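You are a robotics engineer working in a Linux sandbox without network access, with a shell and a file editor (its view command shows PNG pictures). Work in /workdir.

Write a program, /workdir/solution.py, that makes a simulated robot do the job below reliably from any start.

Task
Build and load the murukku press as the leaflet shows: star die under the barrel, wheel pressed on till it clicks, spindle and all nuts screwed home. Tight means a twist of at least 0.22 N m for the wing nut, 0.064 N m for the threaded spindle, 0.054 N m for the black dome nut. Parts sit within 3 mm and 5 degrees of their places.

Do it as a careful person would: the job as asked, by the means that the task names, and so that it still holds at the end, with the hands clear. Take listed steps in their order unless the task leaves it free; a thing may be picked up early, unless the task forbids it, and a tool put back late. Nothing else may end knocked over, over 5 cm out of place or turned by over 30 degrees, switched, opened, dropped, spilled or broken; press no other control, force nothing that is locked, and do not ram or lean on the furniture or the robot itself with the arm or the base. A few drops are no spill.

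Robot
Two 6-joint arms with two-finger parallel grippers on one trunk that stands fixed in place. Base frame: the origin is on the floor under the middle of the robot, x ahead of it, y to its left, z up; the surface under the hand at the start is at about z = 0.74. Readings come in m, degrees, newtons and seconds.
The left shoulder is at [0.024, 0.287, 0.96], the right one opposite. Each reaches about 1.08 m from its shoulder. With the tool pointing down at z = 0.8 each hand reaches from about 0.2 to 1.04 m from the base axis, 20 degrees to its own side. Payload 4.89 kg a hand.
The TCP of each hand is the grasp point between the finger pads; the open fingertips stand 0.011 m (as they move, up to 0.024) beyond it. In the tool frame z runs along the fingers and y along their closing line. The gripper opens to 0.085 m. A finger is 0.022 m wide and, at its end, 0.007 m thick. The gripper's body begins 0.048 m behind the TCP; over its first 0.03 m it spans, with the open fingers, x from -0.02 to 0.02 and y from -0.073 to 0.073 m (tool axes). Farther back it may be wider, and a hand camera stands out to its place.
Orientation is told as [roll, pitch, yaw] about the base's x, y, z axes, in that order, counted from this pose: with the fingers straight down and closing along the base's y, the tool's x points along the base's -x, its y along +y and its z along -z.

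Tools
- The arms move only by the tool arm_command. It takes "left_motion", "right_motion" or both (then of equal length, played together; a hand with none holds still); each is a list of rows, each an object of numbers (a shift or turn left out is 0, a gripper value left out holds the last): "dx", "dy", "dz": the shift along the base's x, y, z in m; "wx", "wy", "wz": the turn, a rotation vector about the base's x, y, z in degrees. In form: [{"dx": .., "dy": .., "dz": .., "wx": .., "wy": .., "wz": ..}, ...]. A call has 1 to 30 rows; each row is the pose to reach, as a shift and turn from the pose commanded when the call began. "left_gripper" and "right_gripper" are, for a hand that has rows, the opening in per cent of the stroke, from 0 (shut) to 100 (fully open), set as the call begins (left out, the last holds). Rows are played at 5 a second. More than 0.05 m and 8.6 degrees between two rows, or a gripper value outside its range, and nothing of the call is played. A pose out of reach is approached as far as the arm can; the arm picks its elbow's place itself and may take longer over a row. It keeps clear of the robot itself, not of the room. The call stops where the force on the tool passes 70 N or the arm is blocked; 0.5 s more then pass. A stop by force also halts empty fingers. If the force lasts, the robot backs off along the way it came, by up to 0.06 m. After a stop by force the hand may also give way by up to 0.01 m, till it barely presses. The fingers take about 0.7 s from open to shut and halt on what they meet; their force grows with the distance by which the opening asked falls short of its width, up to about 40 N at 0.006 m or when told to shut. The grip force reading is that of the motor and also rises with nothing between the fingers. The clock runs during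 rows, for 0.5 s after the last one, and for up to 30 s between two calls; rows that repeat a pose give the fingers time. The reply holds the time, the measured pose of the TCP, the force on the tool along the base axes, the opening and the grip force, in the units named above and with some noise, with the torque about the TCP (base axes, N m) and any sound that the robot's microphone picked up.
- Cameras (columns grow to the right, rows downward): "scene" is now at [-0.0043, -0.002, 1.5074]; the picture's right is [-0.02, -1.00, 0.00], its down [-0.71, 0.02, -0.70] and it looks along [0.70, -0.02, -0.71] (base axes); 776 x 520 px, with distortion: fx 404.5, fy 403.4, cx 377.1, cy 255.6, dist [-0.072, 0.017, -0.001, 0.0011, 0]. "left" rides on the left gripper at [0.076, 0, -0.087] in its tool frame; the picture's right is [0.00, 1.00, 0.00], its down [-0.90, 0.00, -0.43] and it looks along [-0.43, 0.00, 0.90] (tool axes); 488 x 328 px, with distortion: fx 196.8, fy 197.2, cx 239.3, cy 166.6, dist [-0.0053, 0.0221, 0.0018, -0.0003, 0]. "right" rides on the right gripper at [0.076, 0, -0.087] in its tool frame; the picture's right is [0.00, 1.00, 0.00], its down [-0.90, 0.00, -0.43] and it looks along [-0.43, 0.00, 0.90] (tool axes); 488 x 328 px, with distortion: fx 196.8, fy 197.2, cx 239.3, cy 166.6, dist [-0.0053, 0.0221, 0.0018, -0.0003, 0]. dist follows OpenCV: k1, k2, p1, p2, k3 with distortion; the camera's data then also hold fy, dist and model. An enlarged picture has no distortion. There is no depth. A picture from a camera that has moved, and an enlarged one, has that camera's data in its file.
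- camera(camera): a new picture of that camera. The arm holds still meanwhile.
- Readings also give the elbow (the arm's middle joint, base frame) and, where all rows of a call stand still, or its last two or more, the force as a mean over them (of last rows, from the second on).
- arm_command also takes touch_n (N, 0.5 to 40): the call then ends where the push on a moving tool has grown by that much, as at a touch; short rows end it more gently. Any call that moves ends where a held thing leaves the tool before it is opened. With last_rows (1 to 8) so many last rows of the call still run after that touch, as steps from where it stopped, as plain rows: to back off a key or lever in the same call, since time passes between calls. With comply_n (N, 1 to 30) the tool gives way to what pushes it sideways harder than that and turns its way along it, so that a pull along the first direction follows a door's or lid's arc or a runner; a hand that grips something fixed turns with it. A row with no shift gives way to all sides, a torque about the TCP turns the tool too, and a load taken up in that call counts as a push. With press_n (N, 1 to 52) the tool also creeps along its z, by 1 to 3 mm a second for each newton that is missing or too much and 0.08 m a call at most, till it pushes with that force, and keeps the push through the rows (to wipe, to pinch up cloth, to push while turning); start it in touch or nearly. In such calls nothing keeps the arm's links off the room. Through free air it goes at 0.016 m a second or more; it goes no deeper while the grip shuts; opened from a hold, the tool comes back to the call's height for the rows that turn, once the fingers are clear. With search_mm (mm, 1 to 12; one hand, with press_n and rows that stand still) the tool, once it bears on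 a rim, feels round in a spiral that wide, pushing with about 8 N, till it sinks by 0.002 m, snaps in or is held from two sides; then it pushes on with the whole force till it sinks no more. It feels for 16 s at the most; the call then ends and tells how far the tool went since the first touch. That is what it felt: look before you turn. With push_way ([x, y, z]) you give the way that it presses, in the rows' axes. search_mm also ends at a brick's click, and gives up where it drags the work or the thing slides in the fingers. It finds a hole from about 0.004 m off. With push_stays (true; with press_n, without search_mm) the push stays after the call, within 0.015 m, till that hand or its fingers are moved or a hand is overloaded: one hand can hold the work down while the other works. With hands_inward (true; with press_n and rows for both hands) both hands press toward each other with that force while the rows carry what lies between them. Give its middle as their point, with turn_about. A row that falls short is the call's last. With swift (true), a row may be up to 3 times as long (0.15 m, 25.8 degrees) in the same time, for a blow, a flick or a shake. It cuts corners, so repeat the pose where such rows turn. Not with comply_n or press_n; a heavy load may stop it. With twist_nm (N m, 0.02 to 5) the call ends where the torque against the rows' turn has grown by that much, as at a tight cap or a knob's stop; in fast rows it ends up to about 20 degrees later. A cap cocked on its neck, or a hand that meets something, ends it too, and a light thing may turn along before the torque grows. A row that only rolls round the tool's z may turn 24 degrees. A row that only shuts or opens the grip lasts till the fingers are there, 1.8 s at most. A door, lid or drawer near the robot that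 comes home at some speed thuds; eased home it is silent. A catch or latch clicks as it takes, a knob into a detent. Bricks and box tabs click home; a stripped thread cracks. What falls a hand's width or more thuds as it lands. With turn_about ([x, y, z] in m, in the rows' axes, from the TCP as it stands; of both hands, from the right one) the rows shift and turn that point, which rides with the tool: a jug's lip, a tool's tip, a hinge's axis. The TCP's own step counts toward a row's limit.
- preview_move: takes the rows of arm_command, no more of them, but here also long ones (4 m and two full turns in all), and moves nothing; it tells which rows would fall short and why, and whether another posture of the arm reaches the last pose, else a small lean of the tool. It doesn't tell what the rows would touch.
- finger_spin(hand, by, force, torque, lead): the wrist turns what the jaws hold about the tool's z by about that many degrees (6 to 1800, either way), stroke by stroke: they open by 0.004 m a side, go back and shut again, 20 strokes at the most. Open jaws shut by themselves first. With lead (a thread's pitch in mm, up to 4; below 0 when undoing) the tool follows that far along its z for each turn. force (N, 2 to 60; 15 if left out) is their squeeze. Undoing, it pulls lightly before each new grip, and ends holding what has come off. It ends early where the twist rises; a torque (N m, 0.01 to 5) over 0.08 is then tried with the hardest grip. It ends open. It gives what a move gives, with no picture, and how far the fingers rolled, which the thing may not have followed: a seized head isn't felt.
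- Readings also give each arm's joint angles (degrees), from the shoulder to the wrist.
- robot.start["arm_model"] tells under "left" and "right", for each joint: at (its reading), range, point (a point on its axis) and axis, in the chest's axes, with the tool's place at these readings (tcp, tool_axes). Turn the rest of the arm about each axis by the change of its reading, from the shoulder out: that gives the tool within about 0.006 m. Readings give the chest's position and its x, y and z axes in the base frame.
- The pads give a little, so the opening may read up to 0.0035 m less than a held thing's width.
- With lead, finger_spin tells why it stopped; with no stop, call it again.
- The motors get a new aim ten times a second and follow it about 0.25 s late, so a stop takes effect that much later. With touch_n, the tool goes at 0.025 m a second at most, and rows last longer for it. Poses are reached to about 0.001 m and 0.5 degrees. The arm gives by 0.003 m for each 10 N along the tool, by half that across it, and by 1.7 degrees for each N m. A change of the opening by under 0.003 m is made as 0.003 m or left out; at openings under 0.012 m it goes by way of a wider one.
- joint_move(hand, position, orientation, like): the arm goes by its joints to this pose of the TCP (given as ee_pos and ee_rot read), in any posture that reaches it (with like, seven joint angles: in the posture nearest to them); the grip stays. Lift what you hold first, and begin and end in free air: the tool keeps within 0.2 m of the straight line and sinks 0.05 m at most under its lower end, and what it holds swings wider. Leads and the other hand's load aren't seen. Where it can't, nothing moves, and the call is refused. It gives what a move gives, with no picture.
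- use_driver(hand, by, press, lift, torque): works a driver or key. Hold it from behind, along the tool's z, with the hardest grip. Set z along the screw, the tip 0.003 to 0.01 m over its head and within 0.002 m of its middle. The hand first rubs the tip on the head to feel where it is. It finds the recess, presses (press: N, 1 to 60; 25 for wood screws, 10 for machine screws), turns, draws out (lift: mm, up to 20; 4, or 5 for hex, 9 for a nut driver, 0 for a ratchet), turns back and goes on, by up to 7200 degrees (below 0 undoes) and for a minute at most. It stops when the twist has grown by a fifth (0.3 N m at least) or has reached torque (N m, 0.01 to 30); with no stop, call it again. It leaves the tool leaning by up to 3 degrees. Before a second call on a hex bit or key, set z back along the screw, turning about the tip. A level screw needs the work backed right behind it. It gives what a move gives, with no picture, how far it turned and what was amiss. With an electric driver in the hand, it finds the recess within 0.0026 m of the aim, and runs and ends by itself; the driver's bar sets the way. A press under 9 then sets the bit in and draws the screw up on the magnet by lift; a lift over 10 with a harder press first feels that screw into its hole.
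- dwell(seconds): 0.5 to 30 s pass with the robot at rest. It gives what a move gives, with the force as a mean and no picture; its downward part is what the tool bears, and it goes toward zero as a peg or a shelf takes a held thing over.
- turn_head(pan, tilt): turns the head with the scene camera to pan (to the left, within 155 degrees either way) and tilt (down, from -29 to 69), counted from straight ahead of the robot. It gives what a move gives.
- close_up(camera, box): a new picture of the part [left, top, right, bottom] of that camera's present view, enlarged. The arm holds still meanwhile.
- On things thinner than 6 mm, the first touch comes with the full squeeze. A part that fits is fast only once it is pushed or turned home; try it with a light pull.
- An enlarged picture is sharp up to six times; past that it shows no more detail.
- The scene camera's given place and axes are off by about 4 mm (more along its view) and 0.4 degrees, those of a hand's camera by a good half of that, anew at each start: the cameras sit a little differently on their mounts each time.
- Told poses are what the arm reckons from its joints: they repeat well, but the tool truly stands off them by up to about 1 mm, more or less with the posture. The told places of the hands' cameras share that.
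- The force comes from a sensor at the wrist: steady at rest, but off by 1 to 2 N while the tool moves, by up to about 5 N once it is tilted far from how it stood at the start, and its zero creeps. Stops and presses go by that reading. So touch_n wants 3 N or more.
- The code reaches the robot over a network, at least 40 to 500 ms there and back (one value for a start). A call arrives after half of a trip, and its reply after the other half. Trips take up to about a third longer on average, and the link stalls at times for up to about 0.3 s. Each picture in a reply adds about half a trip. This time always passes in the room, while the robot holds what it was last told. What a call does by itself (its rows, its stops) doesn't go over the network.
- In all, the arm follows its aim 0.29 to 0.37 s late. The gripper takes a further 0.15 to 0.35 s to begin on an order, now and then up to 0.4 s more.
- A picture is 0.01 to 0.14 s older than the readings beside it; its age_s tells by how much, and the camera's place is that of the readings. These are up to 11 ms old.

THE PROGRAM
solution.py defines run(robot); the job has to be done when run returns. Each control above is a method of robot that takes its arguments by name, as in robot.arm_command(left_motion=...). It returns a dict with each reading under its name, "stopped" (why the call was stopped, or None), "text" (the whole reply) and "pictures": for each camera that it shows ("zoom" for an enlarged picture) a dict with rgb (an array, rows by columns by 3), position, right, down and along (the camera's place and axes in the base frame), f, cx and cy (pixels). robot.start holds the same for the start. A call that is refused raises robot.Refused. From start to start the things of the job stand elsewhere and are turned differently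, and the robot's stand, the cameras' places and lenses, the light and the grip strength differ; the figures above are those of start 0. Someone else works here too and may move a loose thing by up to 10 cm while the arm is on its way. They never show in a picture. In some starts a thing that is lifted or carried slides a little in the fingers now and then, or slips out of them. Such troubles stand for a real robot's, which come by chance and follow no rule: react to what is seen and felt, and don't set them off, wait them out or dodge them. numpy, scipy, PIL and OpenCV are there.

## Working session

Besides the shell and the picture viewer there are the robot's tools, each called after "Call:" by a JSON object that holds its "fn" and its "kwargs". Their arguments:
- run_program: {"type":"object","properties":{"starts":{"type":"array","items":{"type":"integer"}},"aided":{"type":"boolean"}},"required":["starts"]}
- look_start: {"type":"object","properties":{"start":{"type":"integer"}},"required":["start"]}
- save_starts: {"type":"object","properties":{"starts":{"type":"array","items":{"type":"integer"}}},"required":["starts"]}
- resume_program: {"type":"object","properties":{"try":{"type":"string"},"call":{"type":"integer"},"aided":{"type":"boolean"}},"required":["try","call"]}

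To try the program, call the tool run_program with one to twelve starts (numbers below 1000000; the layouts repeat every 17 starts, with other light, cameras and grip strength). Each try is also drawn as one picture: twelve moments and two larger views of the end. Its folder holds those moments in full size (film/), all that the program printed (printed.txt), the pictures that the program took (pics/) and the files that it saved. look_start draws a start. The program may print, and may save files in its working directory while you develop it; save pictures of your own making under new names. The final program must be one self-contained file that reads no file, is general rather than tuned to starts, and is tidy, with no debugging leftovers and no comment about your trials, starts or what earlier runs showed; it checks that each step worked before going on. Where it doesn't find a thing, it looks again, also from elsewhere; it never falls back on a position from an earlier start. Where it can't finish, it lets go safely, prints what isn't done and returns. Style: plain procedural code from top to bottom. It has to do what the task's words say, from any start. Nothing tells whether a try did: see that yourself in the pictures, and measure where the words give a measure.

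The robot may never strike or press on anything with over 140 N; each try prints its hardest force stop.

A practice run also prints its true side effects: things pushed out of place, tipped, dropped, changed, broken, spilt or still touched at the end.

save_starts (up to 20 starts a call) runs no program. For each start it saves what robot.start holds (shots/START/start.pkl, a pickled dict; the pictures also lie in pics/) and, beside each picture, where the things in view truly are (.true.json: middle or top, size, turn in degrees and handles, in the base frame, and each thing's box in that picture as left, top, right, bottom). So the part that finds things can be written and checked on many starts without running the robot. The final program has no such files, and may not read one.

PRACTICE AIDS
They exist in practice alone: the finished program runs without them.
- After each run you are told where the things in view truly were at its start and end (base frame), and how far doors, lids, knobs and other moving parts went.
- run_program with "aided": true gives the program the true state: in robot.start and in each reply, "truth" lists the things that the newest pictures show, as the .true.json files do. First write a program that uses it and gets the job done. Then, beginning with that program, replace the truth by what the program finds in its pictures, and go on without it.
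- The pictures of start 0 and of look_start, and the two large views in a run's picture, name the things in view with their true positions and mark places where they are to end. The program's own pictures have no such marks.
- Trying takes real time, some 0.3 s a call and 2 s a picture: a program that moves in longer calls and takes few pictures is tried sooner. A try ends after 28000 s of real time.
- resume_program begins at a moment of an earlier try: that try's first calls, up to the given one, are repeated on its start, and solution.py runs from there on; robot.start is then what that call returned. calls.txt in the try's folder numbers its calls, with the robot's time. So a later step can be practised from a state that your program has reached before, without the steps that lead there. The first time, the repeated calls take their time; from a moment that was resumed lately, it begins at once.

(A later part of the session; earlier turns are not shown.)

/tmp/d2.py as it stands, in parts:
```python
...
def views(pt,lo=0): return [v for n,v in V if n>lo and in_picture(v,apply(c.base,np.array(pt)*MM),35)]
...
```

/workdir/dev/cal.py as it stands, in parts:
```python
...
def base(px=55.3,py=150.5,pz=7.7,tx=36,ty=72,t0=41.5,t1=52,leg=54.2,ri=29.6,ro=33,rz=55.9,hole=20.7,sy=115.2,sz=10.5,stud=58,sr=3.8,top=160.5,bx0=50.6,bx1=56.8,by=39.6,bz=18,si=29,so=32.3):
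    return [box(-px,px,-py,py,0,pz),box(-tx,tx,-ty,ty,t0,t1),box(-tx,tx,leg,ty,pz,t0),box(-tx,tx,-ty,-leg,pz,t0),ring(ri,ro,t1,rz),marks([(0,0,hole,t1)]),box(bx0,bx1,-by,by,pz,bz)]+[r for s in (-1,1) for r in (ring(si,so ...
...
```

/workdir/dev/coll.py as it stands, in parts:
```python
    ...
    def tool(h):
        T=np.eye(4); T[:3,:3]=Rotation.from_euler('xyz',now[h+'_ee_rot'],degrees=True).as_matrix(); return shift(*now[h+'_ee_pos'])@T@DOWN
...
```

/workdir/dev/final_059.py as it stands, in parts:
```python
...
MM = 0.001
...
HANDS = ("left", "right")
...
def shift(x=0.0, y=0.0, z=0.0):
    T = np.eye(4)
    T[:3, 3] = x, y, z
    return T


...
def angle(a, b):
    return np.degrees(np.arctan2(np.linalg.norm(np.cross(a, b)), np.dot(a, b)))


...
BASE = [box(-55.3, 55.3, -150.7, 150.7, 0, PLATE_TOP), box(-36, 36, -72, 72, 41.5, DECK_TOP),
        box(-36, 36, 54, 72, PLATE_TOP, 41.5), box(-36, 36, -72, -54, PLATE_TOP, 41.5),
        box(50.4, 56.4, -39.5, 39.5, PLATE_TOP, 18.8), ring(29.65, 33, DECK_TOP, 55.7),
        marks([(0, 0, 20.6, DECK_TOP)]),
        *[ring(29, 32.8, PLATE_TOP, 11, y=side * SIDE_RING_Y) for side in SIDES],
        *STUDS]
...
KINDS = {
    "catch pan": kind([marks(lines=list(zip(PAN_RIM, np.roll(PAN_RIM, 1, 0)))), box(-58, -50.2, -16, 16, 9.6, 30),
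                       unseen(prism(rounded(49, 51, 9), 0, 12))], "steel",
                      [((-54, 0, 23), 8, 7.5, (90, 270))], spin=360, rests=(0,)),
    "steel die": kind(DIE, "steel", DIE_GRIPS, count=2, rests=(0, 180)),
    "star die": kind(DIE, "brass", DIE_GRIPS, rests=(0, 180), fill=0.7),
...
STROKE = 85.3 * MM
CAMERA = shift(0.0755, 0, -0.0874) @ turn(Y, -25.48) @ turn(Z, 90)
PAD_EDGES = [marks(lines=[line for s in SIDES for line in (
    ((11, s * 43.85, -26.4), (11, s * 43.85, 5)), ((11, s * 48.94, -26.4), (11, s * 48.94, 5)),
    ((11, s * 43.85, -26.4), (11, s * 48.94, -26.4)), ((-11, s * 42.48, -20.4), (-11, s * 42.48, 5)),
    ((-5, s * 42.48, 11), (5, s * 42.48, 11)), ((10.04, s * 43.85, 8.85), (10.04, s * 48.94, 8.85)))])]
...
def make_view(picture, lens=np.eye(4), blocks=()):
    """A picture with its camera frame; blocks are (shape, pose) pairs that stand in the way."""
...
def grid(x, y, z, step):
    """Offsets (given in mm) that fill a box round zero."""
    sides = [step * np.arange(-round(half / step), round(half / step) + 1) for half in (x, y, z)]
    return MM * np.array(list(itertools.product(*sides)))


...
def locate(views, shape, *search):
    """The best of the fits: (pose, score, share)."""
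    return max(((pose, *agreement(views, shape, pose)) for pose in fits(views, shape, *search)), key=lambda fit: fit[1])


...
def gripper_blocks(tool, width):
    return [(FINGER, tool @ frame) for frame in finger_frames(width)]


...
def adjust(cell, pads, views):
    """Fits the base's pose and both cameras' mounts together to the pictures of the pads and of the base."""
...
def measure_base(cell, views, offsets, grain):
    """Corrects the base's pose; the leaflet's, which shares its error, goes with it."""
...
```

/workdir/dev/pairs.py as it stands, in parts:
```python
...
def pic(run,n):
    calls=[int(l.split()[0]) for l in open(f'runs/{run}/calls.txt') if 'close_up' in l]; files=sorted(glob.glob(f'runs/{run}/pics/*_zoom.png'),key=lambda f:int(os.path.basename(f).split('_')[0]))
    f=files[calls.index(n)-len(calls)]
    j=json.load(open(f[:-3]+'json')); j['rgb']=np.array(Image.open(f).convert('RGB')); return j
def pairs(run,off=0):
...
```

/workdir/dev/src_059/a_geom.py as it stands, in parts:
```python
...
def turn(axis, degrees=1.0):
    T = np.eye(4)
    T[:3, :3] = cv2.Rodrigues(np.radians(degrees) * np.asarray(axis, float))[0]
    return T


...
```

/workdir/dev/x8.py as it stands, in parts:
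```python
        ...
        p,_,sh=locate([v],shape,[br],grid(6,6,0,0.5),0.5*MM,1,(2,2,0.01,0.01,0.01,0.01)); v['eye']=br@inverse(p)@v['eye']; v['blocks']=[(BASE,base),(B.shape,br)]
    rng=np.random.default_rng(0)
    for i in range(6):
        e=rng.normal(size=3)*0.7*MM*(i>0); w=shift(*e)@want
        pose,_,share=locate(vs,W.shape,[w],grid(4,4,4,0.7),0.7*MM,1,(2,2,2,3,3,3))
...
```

View /workdir/v/m.png

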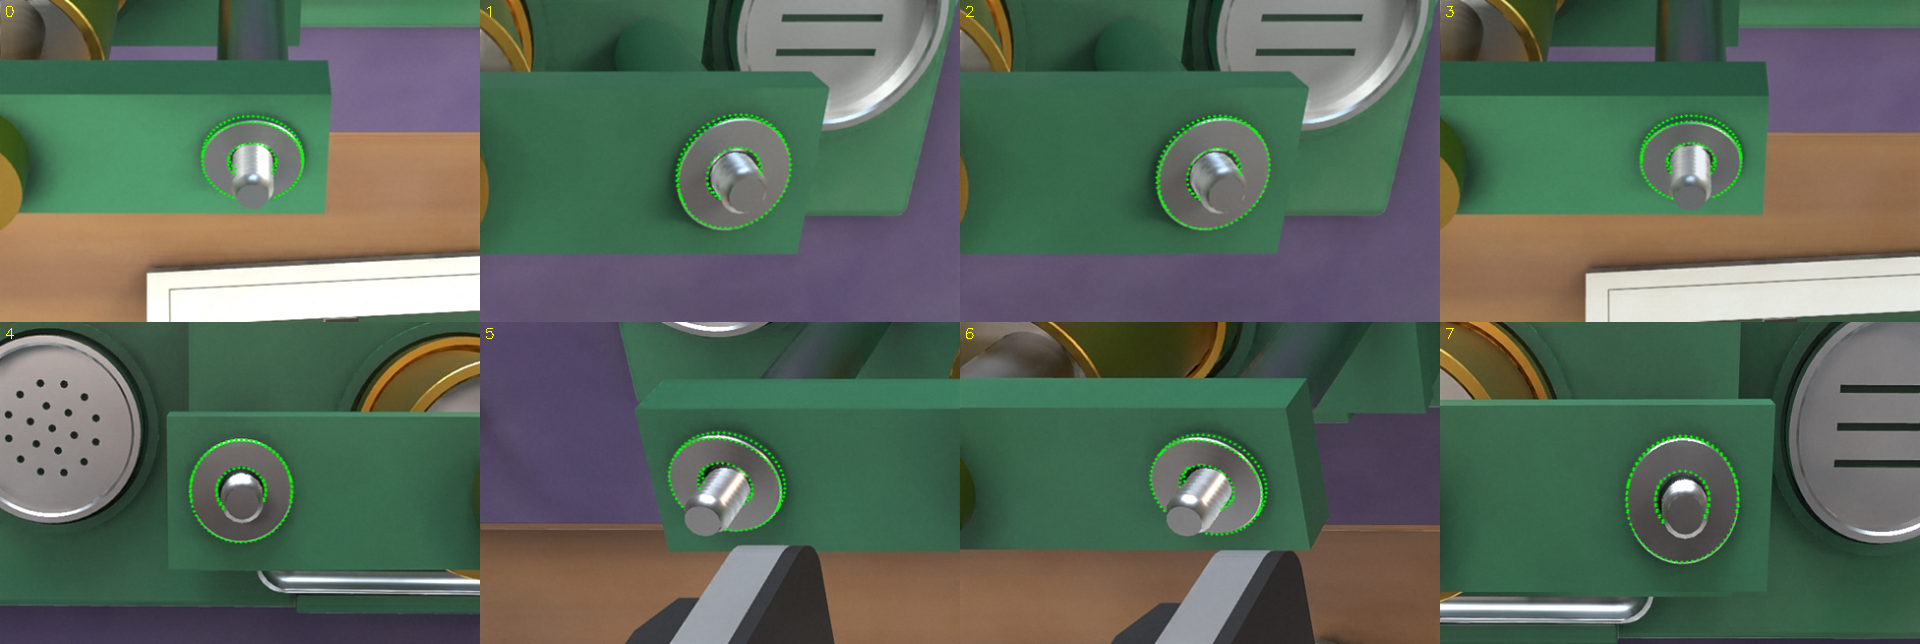

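```bash
cd /workdir && diff dev/final_056.py dev/final_059.py | grep '^[<>]' | cut -c1-150; cat > dev/x9.py <<'E'
exec(open('/workdir/dev/pairs.py').read().split('def pairs')[0])
from multiprocessing import Pool
cv2.setNumThreads(1)
def L(*a): pass
def one(a):
    run,b,cases=a
    def hv(n,hand):
        v=make_view(pic(run,n))|{'hand':hand}; tool=v['eye']@inverse(CAMERA); return v|{'blocks':gripper_blocks(tool,STROKE)},tool
    c=SimpleNamespace(lens={},base=shift(*b,0.752),leaflet=shift(2,0,0),things=[]); pads=[]
    for hand,ns in (('left',(1,2)),('right',(4,5))):
        vs,tools=zip(*[hv(n,hand) for n in ns]); tool=tools[0]; views=[v|{'blocks':[]} for v in vs]
        seen,_,share=locate(views,PAD_EDGES,[tool@shift(z=z*MM) for z in range(-6,7,2)],grid(7,6,1,0.5),0.4*MM,5,(2,2,3,.2,.2,.2),CAMERA)
        c.lens[hand]=inverse(views[0]['eye'])@tool@inverse(seen)@views[0]['eye']
        pads+=[(v|{'eye':v['eye']@c.lens[hand]},PAD_EDGES,tool) for v in views]
    ns=[int(l.split()[0]) for l in open(f'runs/{run}/calls.txt') if 'close_up' in l][6:22]
    hands=['left']*4+['right']*8+['left']*4
    lv=lambda n,h:(lambda v:v|{'eye':v['eye']@c.lens[h]})(hv(n,h)[0])
    vs=[lv(n,h) for n,h in zip(ns,hands)]
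    measure_base(c,vs[8:],grid(6,6,7,1),MM); adjust(c,pads,vs)
    out=[f'{run} base {(c.base[:3,3]-(*b,0.752))/MM} lens {[(c.lens[h][:3,3]/MM).round(1) for h in HANDS]}']
    W=KINDS['washer']
    for side,ns in cases:
        h='left' if side>0 else 'right'
        for h in HANDS:
            vs=[lv(n,h) for n in ns]; w=c.base@shift(0,side*0.058,0.148)
            for v in vs: v['blocks']=v['blocks']+[(BASE,c.base),(KINDS['bridge'].shape,c.base@shift(z=0.136))]
            pose,_,share=locate(vs,W.shape,[w],grid(4,4,4,0.7),0.7*MM,1,(2,2,2,3,3,3))
            out.append(f'  {ns} {h} {share:.2f} {((pose-w)[:3,3]/MM).round(1)} {angle(pose[:3,2],Z):.1f}')
    return '\n'.join(out)
for o in Pool(2).map(one,[('059_start74',(.855,-.05),[(1,(329,331))]),('059_start71',(.755,0),[(-1,(335,337)),(1,(314,316))])]): print(o)
E
time python3 dev/x9.py; nproc
```

```text
>     cell.astray.add(thing.name)
<     """Tells which way up a die or the barrel is (the barrel's foot is chamfered outside and its mouth inside);
<     the way that is expected counts for a little."""
>     """Tells which way up a part is that looks much the same both ways (the barrel's foot is chamfered outside
>     and its mouth inside). The way that is expected counts as well, the more the longer its vector is."""
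> def shows_hole(views, nut):
>     """Whether the upper face of a dome nut that stands on end is dark in its middle."""
>     face = apply(nut.pose, MM * np.array([circle(radius, 17 if nut.pose[2, 2] > 0 else 0.6, 24) for radius in (1, 2, 3, 6)]))
>     tones = [sample(view["tone"], project(view, face)).mean(2) for view in views]
>     return max(np.median(tone[3]) - np.percentile(tone[:3], 25) for tone in tones) > 0.15
> 
> 
>     if thing.name == "dome nut" and abs(thing.pose[2, 2]) > 0.8:
>         read_ends(views, thing, -10 * Z if shows_hole(views, thing) else 10 * Z)
> def find_strays(cell, sought):
>     """Other parts that have gone from their places may now be in the way of the one that is sought."""
>     for name in sorted(cell.astray - {sought}):
>         if missing(cell, name):
>             with suppress(DeadEnd):
>                 find(cell, name)
>     cell.astray.clear()
> 
> 
>     asides = MM * np.array([0, 5, -5, 10, -10] + [32, -32] * (part is KINDS["sleeve"]))
<         for aside, bite in itertools.product(MM * np.array([0, 5, -5, 10, -10]), MM * np.array([6, 3, 0])):
>         for aside, bite in itertools.product(asides, MM * np.array([6, 3, 0])):
<     """Lowers the held part into its place."""
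<     hand, place = cell.held.hand, cell.held.place
>     """Lowers the held part into its place. A sleeve that is stopped halfway down is beside its stud."""
>     hand, place, name = cell.held.hand, cell.held.place, cell.held.thing.name
<     for depth, force in ((inside, 4), (end, 8)):
<         if not (sink(cell, goal, depth, force) or place.entry and feel_way_in(cell, goal, depth)):
<             raise Trouble(f"the {cell.held.thing.name} doesn't go in")
>     for depth, force, on_rim in ((inside, 4, True), (end, 8, name != "sleeve")):
>         if not (sink(cell, goal, depth, force) or place.entry and on_rim and feel_way_in(cell, goal, depth)):
>             raise Trouble(f"the {name} doesn't go in")
<                            things=[], mistaken=[], failed=[], slack_grips=0, held=None, heard="")
>                            things=[], astray=set(), mistaken=[], failed=[], slack_grips=0, held=None, heard="")
>         find_strays(cell, name)
059_start74 base [ 0.314   0.8279 -0.0619] lens [array([ 1. ,  1. , -0.6]), array([ 0.6, -1.2,  1.9])]
  (329, 331) left 0.59 [1.1 3.3 2.2] 1.4
  (329, 331) right 0.71 [ 0.7  1.1 -1.3] 1.2
059_start71 base [-0.3748 -0.2678  0.2768] lens [array([-1. , -0.2,  0.2]), array([-2.2, -0.5,  1.8])]
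  (335, 337) left 0.67 [-0.5  1.1  0.7] 0.9
  (335, 337) right 0.78 [-0.  -0.6 -1.2] 1.7
  (314, 316) left 0.70 [-0.1  1.4  1.5] 1.6
  (314, 316) right 0.79 [ 0.8 -0.7 -1.3] 0.9
2
real	0m2.341s
user	0m4.136s
sys	0m0.104s
```

```bash
cd /workdir && python3 - <<'E'
s=open('dev/x9.py').read()
s=s.replace("""        for h in HANDS:
            vs=""","""        rng=np.random.default_rng(0)
        for yaw in range(0,360,15):
            h='right'; vs=""").replace("w=c.base@shift(0,side*0.058,0.148)","e=shift(*rng.normal(size=3)*0.5*MM); w=e@c.base@shift(0,side*0.058,0.148)@turn(Z,yaw)").replace("[(BASE,c.base),(KINDS['bridge'].shape,c.base@shift(z=0.136))]","[(BASE,e@c.base),(KINDS['bridge'].shape,e@c.base@shift(z=0.136))]")
s=s.replace("""out.append(f'  {ns} {h} {share:.2f} {((pose-w)[:3,3]/MM).round(1)} {angle(pose[:3,2],Z):.1f}')
""","""out[-1]+=('\\n' if yaw%90==0 else '')+f' {ns[0]} {share:.2f} {((pose-w)[:3,3]/MM).round(1)} {angle(pose[:3,2],Z):.1f};'
""")
open('dev/x9b.py','w').write(s)
E
python3 dev/x9b.py; sed -n 95,192p src/d_fit.py; dev/cl 059_start87 340 420
```

```text
059_start74 base [ 0.314   0.8279 -0.0619] lens [array([ 1. ,  1. , -0.6]), array([ 0.6, -1.2,  1.9])]
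 329 0.71 [ 0.6  1.2 -1.7] 1.2; 329 0.71 [ 0.6  1.4 -1.6] 1.1; 329 0.71 [-0.   0.6 -1. ] 0.9; 329 0.71 [ 1.3  1.4 -1.4] 1.1; 329 0.70 [ 1.8  1.2 -0.8] 1.0; 329 0.71 [ 1.   1.4 -1.2] 1.2;
 329 0.71 [ 0.4  0.6 -1.3] 1.0; 329 0.70 [-0.   1.4 -1.5] 1.2; 329 0.71 [ 0.2  1.1 -1. ] 1.1; 329 0.71 [ 1.1  1.3 -1.5] 1.2; 329 0.70 [ 1.2  1.2 -1.3] 1.1; 329 0.71 [ 0.1  0.9 -0.7] 1.4;
 329 0.00 [ 1.4  1.4 -3.5] 0.2; 329 0.00 [ 0.   2.1 -2.8] 0.2; 329 0.71 [-0.   0.7 -1.5] 0.8; 329 0.75 [ 0.5  0.2 -1.4] 1.1; 329 0.00 [ 0.   0.7 -2.8] 0.2; 329 0.74 [ 0.9  1.  -0.8] 1.3;
 329 0.71 [ 1.3  0.9 -1.5] 1.1; 329 0.71 [ 0.3  1.7 -1. ] 1.1; 329 0.74 [ 0.5  1.5 -1.3] 1.4; 329 0.68 [ 0.6  0.8 -0.4] 1.6; 329 0.00 [ 0.   0.7 -2.8] 0.2; 329 0.74 [ 1.4  0.9 -0.8] 1.2;
059_start71 base [-0.3748 -0.2678  0.2768] lens [array([-1. , -0.2,  0.2]), array([-2.2, -0.5,  1.8])]
 335 0.75 [-0.3 -0.5 -1.4] 2.1; 335 0.76 [-0.2 -0.3 -1.1] 1.1; 335 0.77 [-0.7 -1.  -1. ] 1.0; 335 0.77 [ 0.5 -0.2 -1. ] 1.4; 335 0.76 [ 1.2 -0.4 -1. ] 0.5; 335 0.70 [ 0.1 -0.3 -0.6] 1.2;
 335 0.78 [-0.3 -1.  -1. ] 1.3; 335 0.75 [-0.9 -0.2 -1.3] 1.9; 335 0.70 [-0.8 -0.6 -0.3] 1.3; 335 0.00 [ 0.7 -0.7 -2.8] 0.1; 335 0.74 [ 0.3 -0.4 -1.1] 1.6; 335 0.77 [-0.3 -0.7 -1.6] 1.2;
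 335 0.78 [ 0.3 -0.5 -1.6] 1.5; 335 0.00 [-0.7  0.  -2.8] 0.1; 335 0.74 [-0.9 -0.9 -1.2] 1.7; 335 0.79 [ 0.1 -1.3 -2.1] 1.5; 335 0.78 [-1.  -1.2 -1.3] 1.4; 335 0.00 [ 0.7 -0.7 -2.8] 0.1;
 335 0.78 [ 0.6 -0.7 -1.3] 1.5; 335 0.69 [-0.7 -0.  -0.3] 1.3; 335 0.77 [ 0.1  0.1 -1.9] 1.4; 335 0.69 [-0.1 -0.8 -0.5] 1.5; 335 0.73 [-1.1 -1.2 -1.3] 1.8; 335 0.77 [ 1.1 -0.6 -1.6] 1.7;
 314 0.80 [ 0.6 -0.6 -1.1] 1.7; 314 0.79 [ 0.6 -0.4 -1.1] 1.6; 314 0.70 [-0.1 -1.1 -0.4] 2.1; 314 0.78 [ 1.4 -0.5 -1.4] 2.0; 314 0.79 [ 2.  -0.6 -0.8] 0.8; 314 0.72 [ 1.  -0.3 -0.6] 2.1;
 314 0.68 [ 0.2 -1.3 -0.3] 0.7; 314 0.80 [ 0.  -0.4 -1.1] 1.6; 314 0.69 [ 0.  -0.7 -0.2] 1.7; 314 0.79 [ 1.1 -0.4 -1. ] 1.7; 314 0.79 [ 1.3 -0.6 -1.3] 0.8; 314 0.69 [ 0.1 -0.8 -0.6] 0.8;
 314 0.75 [ 0.8 -0.6 -1.4] 1.6; 314 0.79 [ 0.  -0.1 -2.1] 0.9; 314 0.79 [ 0.  -1.2 -1.2] 1.9; 314 0.81 [ 0.8 -1.4 -1.8] 1.6; 314 0.67 [-0.5 -1.4 -0.4] 0.3; 314 0.80 [ 1.3 -0.6 -1.1] 1.8;
 314 0.80 [ 1.3 -0.9 -1.1] 1.6; 314 0.69 [ 0.1 -0.1 -0.3] 1.6; 314 0.79 [ 0.9 -0.1 -1.7] 1.6; 314 0.71 [ 0.8 -0.8 -0.6] 2.0; 314 0.67 [-0.4 -1.4 -0.5] 0.2; 314 0.79 [ 1.8 -0.7 -1.2] 1.8;
            points, pixels, normals = outline_in(view, shape, pose, spacing)
            if len(points) < 8:
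                shares.append(0.0)
                continue
            miss, clear = nearest_edges(view, pixels, normals, reach)
            J = np.array([np.sum((project(v[i][0], apply(v[i][2], points)) - pixels) * normals, 1) / 0.01
                          for v in varied]).T
            weight = clear / (1 + (miss / (0.5 * reach)) ** 2) ** 2 * spacing / (6 * reach ** 2)
            A += J.T @ (J * weight[:, None])
            b += J.T @ (weight * miss)
            shares.append(float(np.mean(clear * np.exp(-0.5 * (miss / 1.5) ** 2))))
        x = x + np.linalg.solve(A, b)
    return x, np.array(shares)


def fit_pose(views, shape, guess, spread, frame=None, reaches=(8, 6, 4, 3, 2, 2)):
    """The shape's pose near the guess; spread is the doubt along and about the axes of the frame
    (given on the shape), else of the room. The shape may swell a little, so that its size in a
    picture doesn't count for too much."""
    points = edge_points(shape, Z, 5 * MM)[0]
    middle, size = points.mean(0), np.ptp(points, axis=0).max()
    at = shift(*apply(guess, middle)) if frame is None else guess @ frame
    rest = inverse(at) @ guess

    def scenes(x):
        swell = shift(*middle) @ np.diag([1 + x[6] * MM / size] * 3 + [1]) @ shift(*-middle)
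        return [(view, shape, at @ nudge(x) @ rest @ swell) for view in views]

    return at @ nudge(refine(scenes, [*spread, 0.25], reaches)[0]) @ rest


def edge_field(view, scale):
    """The picture's edges, shrunk by scale, as two channels: cosine and sine of twice their angle."""
    slopes = (cv2.Sobel(view["tone"], cv2.CV_32F, *order, scale=0.25) * view["open"][..., None]
              for order in ((1, 0), (0, 1)))
    gx, gy = (np.float32(scale) * cv2.resize(cv2.GaussianBlur(slope, (0, 0), 0.6 * np.sqrt(scale ** 2 - 0.99)), None,
                                             fx=1 / scale, fy=1 / scale, interpolation=cv2.INTER_AREA)
              for slope in slopes)
    xx, yy, xy = np.sum(gx * gx, 2), np.sum(gy * gy, 2), np.sum(gx * gy, 2)
    return cv2.GaussianBlur(np.dstack([xx - yy, 2 * xy]) / (xx + yy + 0.15 ** 2)[..., None], (0, 0), 0.7)


def best_shifts(views, shape, guesses, offsets, grain):
    """For each guess, the offset at which its edges agree best with the pictures: (score, pose), best first."""
    scores = np.zeros((len(guesses), len(offsets)))
    for view in views:
        scale = max(grain / pixel_size(view, guesses[0][:3, 3]), 1.0)
        span = int(1.3 * np.linalg.norm(offsets, axis=1).max() / grain) + 1
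        field = np.pad(edge_field(view, scale), ((span + 1,) * 2, (span + 1,) * 2, (0, 0)))
        windows = np.lib.stride_tricks.sliding_window_view(field, (2 * span + 1,) * 2, (0, 1))
        for score, guess in zip(scores, guesses):
            points, pixels, n = outline_in(view, shape, guess, 2.5 * scale)
            if len(points):
                middle = apply(guess, points.mean(0))
                moves = np.round((project(view, middle + offsets) - project(view, middle)) / scale).astype(int)
                across, down = span + np.clip(moves, -span, span).T
                u, v = ((pixels + 0.5) / scale + 1).astype(int).T
                wanted = np.c_[n[:, 0] ** 2 - n[:, 1] ** 2, 2 * n[:, 0] * n[:, 1]].astype(np.float32)
                score += np.einsum("ij,ijkl->kl", wanted, windows[v, u])[down, across] - 0.15 * len(n)
    found = [(score.max(), shift(*offsets[score.argmax()]) @ guess) for score, guess in zip(scores, guesses)]
    return sorted(found, key=lambda pair: -pair[0])


def grid(x, y, z, step):
    """Offsets (given in mm) that fill a box round zero."""
    sides = [step * np.arange(-round(half / step), round(half / step) + 1) for half in (x, y, z)]
    return MM * np.array(list(itertools.product(*sides)))


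def agreement(views, shape, pose):
    """The length of edge (mm) that the pictures confirm, less a part of what they don't, and its share."""
    found = total = 0.0
    for view in views:
        points, pixels, normals = outline_in(view, shape, pose, 4)
        if len(points):
            miss, clear = nearest_edges(view, pixels, normals, 2)
            length = 4 * pixel_size(view, pose[:3, 3]) / MM
            found += length * np.sum(clear * np.exp(-0.5 * (miss / 1.2) ** 2))
            total += length * len(points)
    return found - 0.4 * total, found / max(total, 1e-9)


def fits(views, shape, guesses, offsets, grain=MM, tries=5, spread=(3, 3, 3, 8, 8, 8), frame=None):
    """The most promising of the guesses, shifted by the offsets and refined."""
    coarse = min(max(2.5 * grain / pixel_size(views[0], guesses[0][:3, 3]), 3), 12)
    starts = []
    for _, guess in best_shifts(views, shape, guesses, offsets, grain):
        if len(starts) < 2 or all(np.linalg.norm(turn_between(guess, other)) > 14 for other in starts):
            starts.append(guess)
        if len(starts) == tries:
            break
    return [fit_pose(views, shape, guess, spread, frame, np.geomspace(coarse, 2, 7)) for guess in starts]


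def locate(views, shape, *search):
    """The best of the fits: (pose, score, share)."""
    return max(((pose, *agreement(views, shape, pose)) for pose in fits(views, shape, *search)), key=lambda fit: fit[1])

340:754.3:arm  341:754.6:clo  342:756.9:arm  343:758.5:arm  344:758.7:clo  345:761.6:arm  346:763.4:arm  347:765.4:arm  348:767.2:arm  349:769.5:arm  350:769.7:clo  351:771.5:arm  352:771.7:clo  353:773.1:arm  354:773.3:clo  355:775.0:arm  356:775.3:clo  357:790.0:arm  358:790.2:clo  359:793.5:arm  360:796.7:arm  361:798.3:arm  362:798.5:clo  363:800.8:arm  364:803.8:arm  365:804.1:clo  366:807.0:arm  367:808.7:arm  368:810.0:arm  369:816.1:arm  370:817.5:arm  371:819.3:arm  372:822.6:arm  373:822.8:clo  374:824.5:arm  375:824.8:clo  376:827.8:arm  377:828.0:clo  378:830.0:arm  379:830.2:clo  380:839.9:arm  381:840.1:clo  382:843.4:arm  383:845.0:arm  384:845.2:clo  385:847.3:arm  386:854.2:arm  387:858.0:arm  388:861.1:arm  389:862.5:arm  390:864.2:arm  391:869.3:arm  392:869.6:clo  393:871.5:arm  394:871.7:clo  395:876.0:arm  396:876.2:clo  397:879.5:arm  398:881.0:arm  399:881.2:clo  400:883.3:arm  401:890.1:arm  402:892.1:arm  403:892.4:clo  404:895.1:arm  405:896.9:arm  406:902.5:arm  407:904.1:arm  408:905.7:arm  409:906.9:arm  410:910.8:arm  411:914.4:arm  412:917.7:arm  413:921.5:arm  414:925.1:arm  415:928.7:arm  416:932.5:arm  417:936.5:arm  418:940.1:arm  419:943.7:arm  420:947.3:arm  
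```

```bash
cd /workdir && wc -l src/* && cat src/h_handle.py
```

```text
   126 src/a_geom.py
   131 src/b_shapes.py
   110 src/c_parts.py
   193 src/d_fit.py
   225 src/e_find.py
   174 src/f_move.py
   329 src/g_look.py
   356 src/h_handle.py
   149 src/i_screw.py
   292 src/j_job.py
  2085 total
# ---------------------------------------------------------------- planning grasps

ANY_TILT, SMALL_TILT = range(0, 181, 5), range(0, 31, 5)
BACK_OFF, SHORT_BACK_OFF, RELEASE_GAP = 45 * MM, 22 * MM, 7 * MM


def seat(pose, yaws=ALL_ROUND, entry=0, drop=0, slack=1.5, tilts=SMALL_TILT, grips=None, way_in=None, thread=None,
         back_off=BACK_OFF):
    """A place for a part. It comes by the points of way_in, is guided over the last entry mm and is let go
    drop mm above the place, or up to slack mm higher; tilts are the allowed angles between the fingers and its axis."""
    return SimpleNamespace(pose=pose, yaws=yaws, entry=entry * MM, drop=drop * MM, slack=slack * MM, tilts=tilts,
                           grips=grips, thread=thread, back_off=back_off,
                           way_in=MM * np.array(way_in or [(0, 0, entry + 35), (0, 0, entry + 7)]))


def grasps(part, place):
    """(cost, tool pose on the part, width, bite), cheapest first."""
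    found = []
    for (rank, (point, width, bite, sides)), tilt in itertools.product(enumerate(part.grips[:place.grips]), place.tilts):
        for way, aside, side in itertools.product(SIDES[:1 + (tilt > 0)], (0, 4, -4)[:1 + 2 * (tilt > 0)], sides):
            grasp = shift(*MM * np.array(point)) @ turn(Z, side) @ turn(Y, way * tilt) @ DOWN
            found.append((tilt / 25 + 0.5 * rank + abs(aside) / 20,
                          grasp @ shift(aside * MM, 0, bite * MM - fingertip(width * MM)), width * MM, bite * MM))
    return sorted(found, key=lambda choice: choice[0])


def pinch(points):
    """Where pads that end at z = 0 and close along y meet these points: the lowest and highest y, and how far
    from square they bear; None if that won't hold."""
    outside = np.hypot(np.maximum(np.abs(points[:, 0]) - 5.5 * MM, 0), np.maximum(points[:, 2] + 5.5 * MM, 0)) - 5.5 * MM
    near, wider = points[outside < -1.5 * MM], points[outside < 1.5 * MM]
    if not len(near) or not 6 * MM < np.ptp(near[:, 1]) < 65 * MM:
        return None
    low, high = near[:, 1].min(), near[:, 1].max()
    one, other = (near[np.abs(near[:, 1] - side) < 0.4 * MM][:, ::2] for side in (low, high))
    skew = np.linalg.norm(np.max([one.min(0) - other.max(0), other.min(0) - one.max(0), (0, 0)], 0)) / (high - low)
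    slope = max(low - wider[:, 1].min(), wider[:, 1].max() - high) / (3 * MM)
    return (low, high, skew + slope) if skew + slope < 0.3 else None


def rough_grasps(part, pose):
    """Grasps across the part just as it lies, which do for moving it to a better place."""
    points, found = apply(pose, part.cloud), []
    asides = MM * np.array([0, 5, -5, 10, -10] + [32, -32] * (part is KINDS["sleeve"]))
    for yaw, lean, cant in itertools.product(range(0, 360, 10), (0, 20, -20, 40, -40), (0, 15, -15, 30, -30)):
        frame = shift(*apply(pose, part.middle)) @ turn(Z, yaw) @ turn(X, cant) @ turn(Y, lean) @ DOWN
        local = apply(inverse(frame), points)
        for aside, bite in itertools.product(asides, MM * np.array([6, 3, 0])):
            if contact := pinch(local - (aside, 0, bite)):
                low, high, skew = contact
                grasp = inverse(pose) @ frame @ shift(aside, (low + high) / 2, bite - fingertip(high - low))
                found.append((6 * skew + (abs(lean) + abs(cant)) / 60 + (abs(aside) - bite) / (10 * MM),
                              grasp, high - low, 0))
    return sorted(found, key=lambda choice: choice[0])


def awkwardness(cell, tree, hand, stations):
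    """How ill the arm suits these (tool, width) pairs; infinite if one of them won't do."""
    joints = [joints_for(hand, tool) for tool, _ in stations]
    if any(q is None for q in joints):
        return np.inf
    room = AMPLE
    for tool, width in stations:
        room = min(room, clearance(cell, tree, hand, tool, width))
        if room < 0:
            return np.inf
    return (0.6 * max(1 - room / (5 * MM), 0) + max(1 - min(q[2] for q in joints) / 25, 0)
            + max(joints[0][4] - 138, 0) / 8 + 0.3 * (joints[0][5] / 170) ** 4
            + 0.5 * (angle(stations[0][0][:3, 2], -Z) / 45) ** 2)


def taking(cell, tree, hand, thing, tool, width, opening):
    """The awkwardness of reaching for a part and lifting it."""
    back = BACK_OFF if thing.lift else SHORT_BACK_OFF
    stations = [(tool, width)] + [(tool @ shift(z=-share * back), opening) for share in (0, 0.3, 0.6, 1)]
    return awkwardness(cell, tree, hand, stations + [(shift(z=thing.lift) @ tool, width)])


def leaving(cell, tree, hand, place, tool, width):
    """The awkwardness of bringing a part to its seat, turning it there if it screws, and drawing back."""
    last = shift(z=place.drop - (place.thread.length if place.thread else 0)) @ tool
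    stations = [(last, width)] + [(shift(*step) @ tool, width) for step in place.way_in]
    stations += [(last @ shift(z=-back), width + RELEASE_GAP) for back in np.linspace(0, place.back_off, 3)]
    stations += [(turned_about(shift(*place.way_in[-1]) @ tool, place.pose[:3, 3], place.pose[:3, 2], degrees), width)
                 for degrees in (-65, 65) if place.thread]
    return awkwardness(cell, tree, hand, stations)


def open_goals(cell, thing, seats, without=()):
    """The (seat, pose) pairs to which no loose part bars the way."""
    clouds = [apply(other.pose, KINDS[other.name].cloud) for other in cell.things
              if not other.fitted and not any(other is spared for spared in (thing, *without))]
    tree = cKDTree(np.concatenate(clouds + [np.zeros((1, 3))]))
    goals = [(place, place.pose @ turn(Z, yaw)) for place in seats for yaw in place.yaws]
    return [(place, goal) for place, goal in goals if all(
        tree.query(apply(goal, KINDS[thing.name].sparse) + step, distance_upper_bound=5 * MM)[0].min() > 4 * MM
        for step in [*between(place.way_in[0], place.way_in[-1] * (1, 1, 0) + place.way_in[0] * Z, 15 * MM),
                     place.way_in[-1]])]


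def failures(cell, part, tool):
    """How often a grasp much like this one has gone wrong. A soft part is best tried across the way it was pressed."""
    cosines = [np.abs(np.diag(tool.T @ other)[:3]) for other in cell.failed
               if np.linalg.norm(tool[:3, 3] - other[:3, 3]) < 15 * MM]
    return sum(alike[1] ** 2 if part.give else alike.min() > 0.9 for alike in cosines)


def plan_move(cell, thing, seats, without=(), rough=False):
    """The best hand, grasp and seat for taking the part straight to one of the seats, or None."""
    part, tree, goals = KINDS[thing.name], obstacles(cell, [thing, *without]), open_goals(cell, thing, seats, without)
    own, known, best = cKDTree(part.cloud), {}, SimpleNamespace(cost=np.inf)

    def passes(grasp, opening):
        points = np.concatenate([apply(frame, FINGER_POINTS) for frame in finger_frames(opening)] + [BODY_POINTS])
        return all(own.query(apply(grasp @ shift(z=-back * MM), points), distance_upper_bound=2 * MM)[0].min() > 1.6 * MM
                   for back in (0, 12, 24))

    if not goals:
        return None
    for cost, grasp, width, bite in rough_grasps(part, thing.pose) if rough else grasps(part, seats[0]):
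        tool = thing.pose @ grasp
        if cost >= best.cost:
            break
        ends = [(place, goal) for place, goal in goals if goal[2] @ grasp[:, 2] < -0.4] if tool[2, 2] < -0.4 else []
        for hand, gap in itertools.product(HANDS if ends else (), (14 * MM, RELEASE_GAP)):
            so_far = cost + 0.4 * (gap == RELEASE_GAP) + 2 * failures(cell, part, tool)
            so_far += taking(cell, tree, hand, thing, tool, width, width + gap) if so_far < best.cost else 0
            for place, goal in ends if so_far < best.cost and passes(grasp, width + RELEASE_GAP) else ():
                key = (hand, id(place), width, tuple(np.round(goal @ grasp, 4).flat))
                if key not in known:
                    known[key] = leaving(cell, tree, hand, place, goal @ grasp, width)
                total = so_far + known[key]
                total += 0.1 * np.linalg.norm(turn_between(tool, goal @ grasp)) / 180 if total < best.cost else 0
                if total < best.cost:
                    best = SimpleNamespace(cost=total, thing=thing, hand=hand, grasp=grasp, width=width, bite=bite,
                                           opening=width + gap, place=place, goal=goal, aloft=False, lost=False, way_out=[])
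    return best if best.cost < np.inf else None


# ---------------------------------------------------------------- picking and placing

def view_of_part(cell, hand, thing, size):
    part = KINDS[thing.name]
    view = photo(cell, hand, around(middle_of(thing), part.radius + size))
    return view | {"blocks": view["blocks"] + scenery(cell, thing)}


def mean_squeeze(cell, hand):
    return np.mean([cell.robot.dwell(seconds=0.5)[hand + "_grasp_force"] for _ in range(6)])


def close_softly(cell, hand, width):
    """Closes the fingers to this width and lets them settle; a little further if that has often proved too slack."""
    width -= 1.2 * MM * min(max(cell.slack_grips - 1, 0), 2)
    for _ in range(3):
        set_width(cell, hand, width)
        cell.now = cell.robot.dwell(seconds=0.5)
        if abs(width_of(cell, hand) - width) < 2.5 * MM:
            break


def pick(cell, plan):
    """Goes to the part, makes sure that it is still there, grips it and lifts it."""
    thing, hand, part = plan.thing, plan.hand, KINDS[plan.thing.name]
    cell.failed.append(thing.pose @ plan.grasp)
    travel(cell, hand, thing.pose @ plan.grasp @ shift(z=-BACK_OFF), plan.opening)
    views = prepared([view_of_part(cell, hand, thing, 10 * MM)], part, middle_of(thing))
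    pose, _, share = locate(views, part.shape, [thing.pose], grid(4, 4, 0, 0.5), 0.5 * MM, 1, (1.5, 1.5, 0.1, 0.1, 0.1, 1))
    if share < part.clear - 0.1:
        raise Trouble(f"the {thing.name} isn't where it was")
    thing.pose = pose
    tool = pose @ plan.grasp
    slide(cell, hand, tool @ shift(z=-0.7 * BACK_OFF), tool, step=5 * MM, touch_n=5)
    if np.linalg.norm(tool_of(cell, hand)[:3, 3] - tool[:3, 3]) > 2 * MM:
        slide(cell, hand, tool, step=3 * MM, touch_n=5)
    if np.linalg.norm(tool_of(cell, hand)[:3, 3] - tool[:3, 3]) > 2.5 * MM:
        slide(cell, hand, tool @ shift(z=-BACK_OFF))
        raise Trouble(f"the fingers met something on their way to the {thing.name}")
    if plan.bite < 0:
        slide(cell, hand, tool @ shift(z=7.5 * MM), step=0.7 * MM, touch_n=3)
    off = inverse(tool) @ tool_of(cell, hand)
    plan.grasp = plan.grasp @ shift(off[0, 3], 0, off[2, 3]) @ turn(Y, turn_between(np.eye(4), off)[1])
    if part.give:
        close_softly(cell, hand, plan.width - part.give)
    else:
        set_width(cell, hand, 0)
    cell.held = plan
    if part.give and mean_squeeze(cell, hand) < 0.8:
        cell.slack_grips += 1
        raise Trouble(f"the grip on the {thing.name} is too slack")
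    check_grip(cell)
    thing.pose = held_pose(cell)
    plan.looks = view_of_part(cell, hand, thing, 18 * MM), thing.pose
    plan.aloft = True
    slide(cell, hand, shift(z=thing.lift) @ tool, step=8 * MM)
    check_grip(cell)
    cell.failed.pop()


def held_pose(cell):
    return tool_of(cell, cell.held.hand) @ inverse(cell.held.grasp)


def holds_something(cell):
    hand = cell.held.hand
    return (not cell.held.lost and width_of(cell, hand) > 1.5 * MM
            and (cell.now[hand + "_grasp_force"] > 0.9 or mean_squeeze(cell, hand) > 0.4))


def check_grip(cell):
    plan = cell.held
    surplus = width_of(cell, plan.hand) - plan.width + KINDS[plan.thing.name].give
    if not holds_something(cell) or not -5 * MM < surplus < 3 * MM:
        raise Trouble(f"the fingers don't hold the {plan.thing.name}")


def has_slid(cell, view):
    """Whether the held part has moved in the hand's picture since it was gripped."""
    before, pose = cell.held.looks
    point, reach = pose[:3, 3], 15
    scale = max(0.3 * MM / pixel_size(before, point), 1)
    part, fingers = (cv2.dilate(covered(before, blocks), disc(before, point, 2.5 * MM))
                     for blocks in ([(KINDS[cell.held.thing.name].shape, pose)], before["blocks"][:2]))
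    zoom = view["f"] / before["f"]
    tone = cv2.warpAffine(view["tone"], np.c_[zoom * np.eye(2), view["centre"] - zoom * before["centre"]],
                          part.shape[::-1], flags=cv2.WARP_INVERSE_MAP | cv2.INTER_LINEAR, borderMode=cv2.BORDER_REPLICATE)
    old, new = edge_field(before, scale), edge_field(before | {"tone": tone}, scale)
    old *= cv2.resize(np.float32(part > fingers), old.shape[1::-1])[..., None]
    match = cv2.matchTemplate(np.pad(new, ((reach, reach), (reach, reach), (0, 0))), old, cv2.TM_CCORR)
    moved = np.linalg.norm(np.array(np.unravel_index(match.argmax(), match.shape)) - reach)
    L(f'slid {moved * scale * pixel_size(before, point) / MM:.1f} {match.max() / np.sum(old * old):.2f} {match[reach, reach] / np.sum(old * old):.2f}')
    return moved * scale * pixel_size(before, point) > MM and match.max() > 1.15 * match[reach, reach]


def sight(cell):
    """One picture shows whether the part has slid in the fingers, and how far the press is off its noted place."""
    plan = cell.held
    plan.thing.pose = held_pose(cell)
    view = view_of_part(cell, plan.hand, plan.thing, 18 * MM)
    if has_slid(cell, view):
        raise Trouble(f"the {plan.thing.name} has slid in the fingers")
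    view["blocks"].append((KINDS[plan.thing.name].shape, plan.thing.pose))
    x, _ = refine(lambda x: [(view | {"eye": shift(*-x * MM) @ view["eye"]}, *item) for item in the_press(cell)],
                  (1, 1, 0.4), (8, 6, 4, 3, 2))
    L('base off',x)
    return x * MM


def height_over(cell, goal):
    """How high the held part is above this pose."""
    return held_pose(cell)[2, 3] - goal[2, 3]


def sink(cell, goal, depth, force):
    """Lowers the held part straight down to depth above the goal; whether it got there."""
    hand, enough = cell.held.hand, max(depth, 0) + cell.held.place.slack
    if height_over(cell, goal) > enough:
        slide(cell, hand, shift(z=depth - height_over(cell, goal)) @ cell.aim[hand], step=4 * MM, touch_n=force)
        check_grip(cell)
    return height_over(cell, goal) <= enough


def feel_way_in(cell, goal, depth):
    """The held part has landed on a rim. The hand feels round for the hole; the spindle, which would swing
    in the fingers, is lifted and tried again close by."""
    hand = cell.held.hand
    if cell.held.thing.name != "spindle":
        play(cell, hand, [cell.aim[hand]] * 3, press_n=8, search_mm=5, push_way=[0, 0, -1])
        return sink(cell, goal, depth, 10)
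    landed = cell.aim[hand]
    across = turn(Z, heading(landed[:3, 1]))[:3, :3]
    for spot in ((0, 2.2), (0, -2.2), (2, 0), (-2, 0), (0, 4.4), (0, -4.4), (2, 3), (2, -3), (-2, -3), (-2, 3)):
        aside = MM * across @ (*spot, 0)
        slide(cell, hand, shift(z=4 * MM) @ cell.aim[hand], shift(*aside + 3 * MM * Z) @ landed)
        if sink(cell, goal, depth, 4):
            slide(cell, hand, shift(*-aside) @ cell.aim[hand], step=MM)
            return True
    return False


def lower(cell, goal):
    """Lowers the held part into its place. A sleeve that is stopped halfway down is beside its stud."""
    hand, place, name = cell.held.hand, cell.held.place, cell.held.thing.name
    end = place.drop or -place.slack
    inside = max(place.entry - 5 * MM - place.slack, end)
    slide(cell, hand, shift(z=inside) @ goal @ cell.held.grasp, step=3 * MM, touch_n=4)
    check_grip(cell)
    for depth, force, on_rim in ((inside, 4, True), (end, 8, name != "sleeve")):
        if not (sink(cell, goal, depth, force) or place.entry and on_rim and feel_way_in(cell, goal, depth)):
            raise Trouble(f"the {name} doesn't go in")


def let_go(cell):
    plan = cell.held
    set_width(cell, plan.hand, max(plan.width, width_of(cell, plan.hand)) + RELEASE_GAP)
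    cell.held = None
    slide(cell, plan.hand, cell.aim[plan.hand] @ shift(z=-plan.place.back_off))


def bring(cell):
    """Carries the held part to just before its place, and gives the place as the hand's camera sees it."""
    plan = cell.held
    travel(cell, plan.hand, shift(*plan.place.way_in[0]) @ plan.goal @ plan.grasp)
    check_grip(cell)
    goal = shift(*sight(cell)) @ plan.goal
    way_in = [shift(*step) @ goal @ plan.grasp for step in plan.place.way_in]
    plan.way_out = way_in[::-1]
    if slide(cell, plan.hand, *way_in, step=8 * MM, touch_n=12):
        raise Trouble(f"the {plan.thing.name} was stopped on its way in")
    return goal


def note_place(plan):
    """Notes that the part is where the plan takes it."""
    plan.thing.pose, plan.thing.placed = plan.goal, True
    plan.thing.lift = max(LIFT, plan.place.entry + 15 * MM)


def put(cell):
    lower(cell, bring(cell))
    note_place(cell.held)
    let_go(cell)


def set_down(cell):
    """Lowers the held part onto a clear place till it touches."""
    plan = cell.held
    travel(cell, plan.hand, shift(*plan.place.way_in[0]) @ plan.goal @ plan.grasp)
    for _ in range(3):
        if height_over(cell, plan.goal) > 1.5 * MM:
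            slide(cell, plan.hand, shift(z=-1.5 * MM) @ plan.goal @ plan.grasp, step=4 * MM, touch_n=4)
    note_place(plan)
    let_go(cell)


def seated(cell, thing):
    """Whether the part is seen to be where it was put. An empty barrel has the dough's outline, but shows brass;
    a die that rests on the rim of its ring leans but little."""
    part, wanted, views = KINDS[thing.name], thing.pose, views_of(cell, thing)
    pose, _, share = locate(views, part.shape, [wanted], grid(4, 4, 4, 0.7), 0.7 * MM, 1, (2, 2, 2, 3, 3, 3))
    off = apply(pose, part.middle) - middle_of(thing)
    L('seated?', thing.name, f'share {share:.2f} colour {colour_share(views, part, pose):.2f} brass {colour_share(views, part, pose, "brass"):.2f}', off/MM, f'{angle(pose[:3, 2], Z):.1f}')
    if share < 0.48 or thing.name == "dough" and colour_share(views, part, pose, "brass") > 0.6:
        return False
    thing.pose = pose
    if thing.name == "steel die":
        read_slots(views, thing)
        if thing.slotted and abs(wrap(heading(thing.pose[:3, 0]) - heading(wanted[:3, 0]), 180)) > 4.5:
            return False
    if (np.linalg.norm(off[:2]) > 3.2 * MM or off[2] > 2.5 * MM
            or angle(pose[:3, 2], Z) > (2.2 if part.shape is DIE else 4.5)):
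        return False
    thing.pose = shift(*off[:2]) @ wanted
    return True
```

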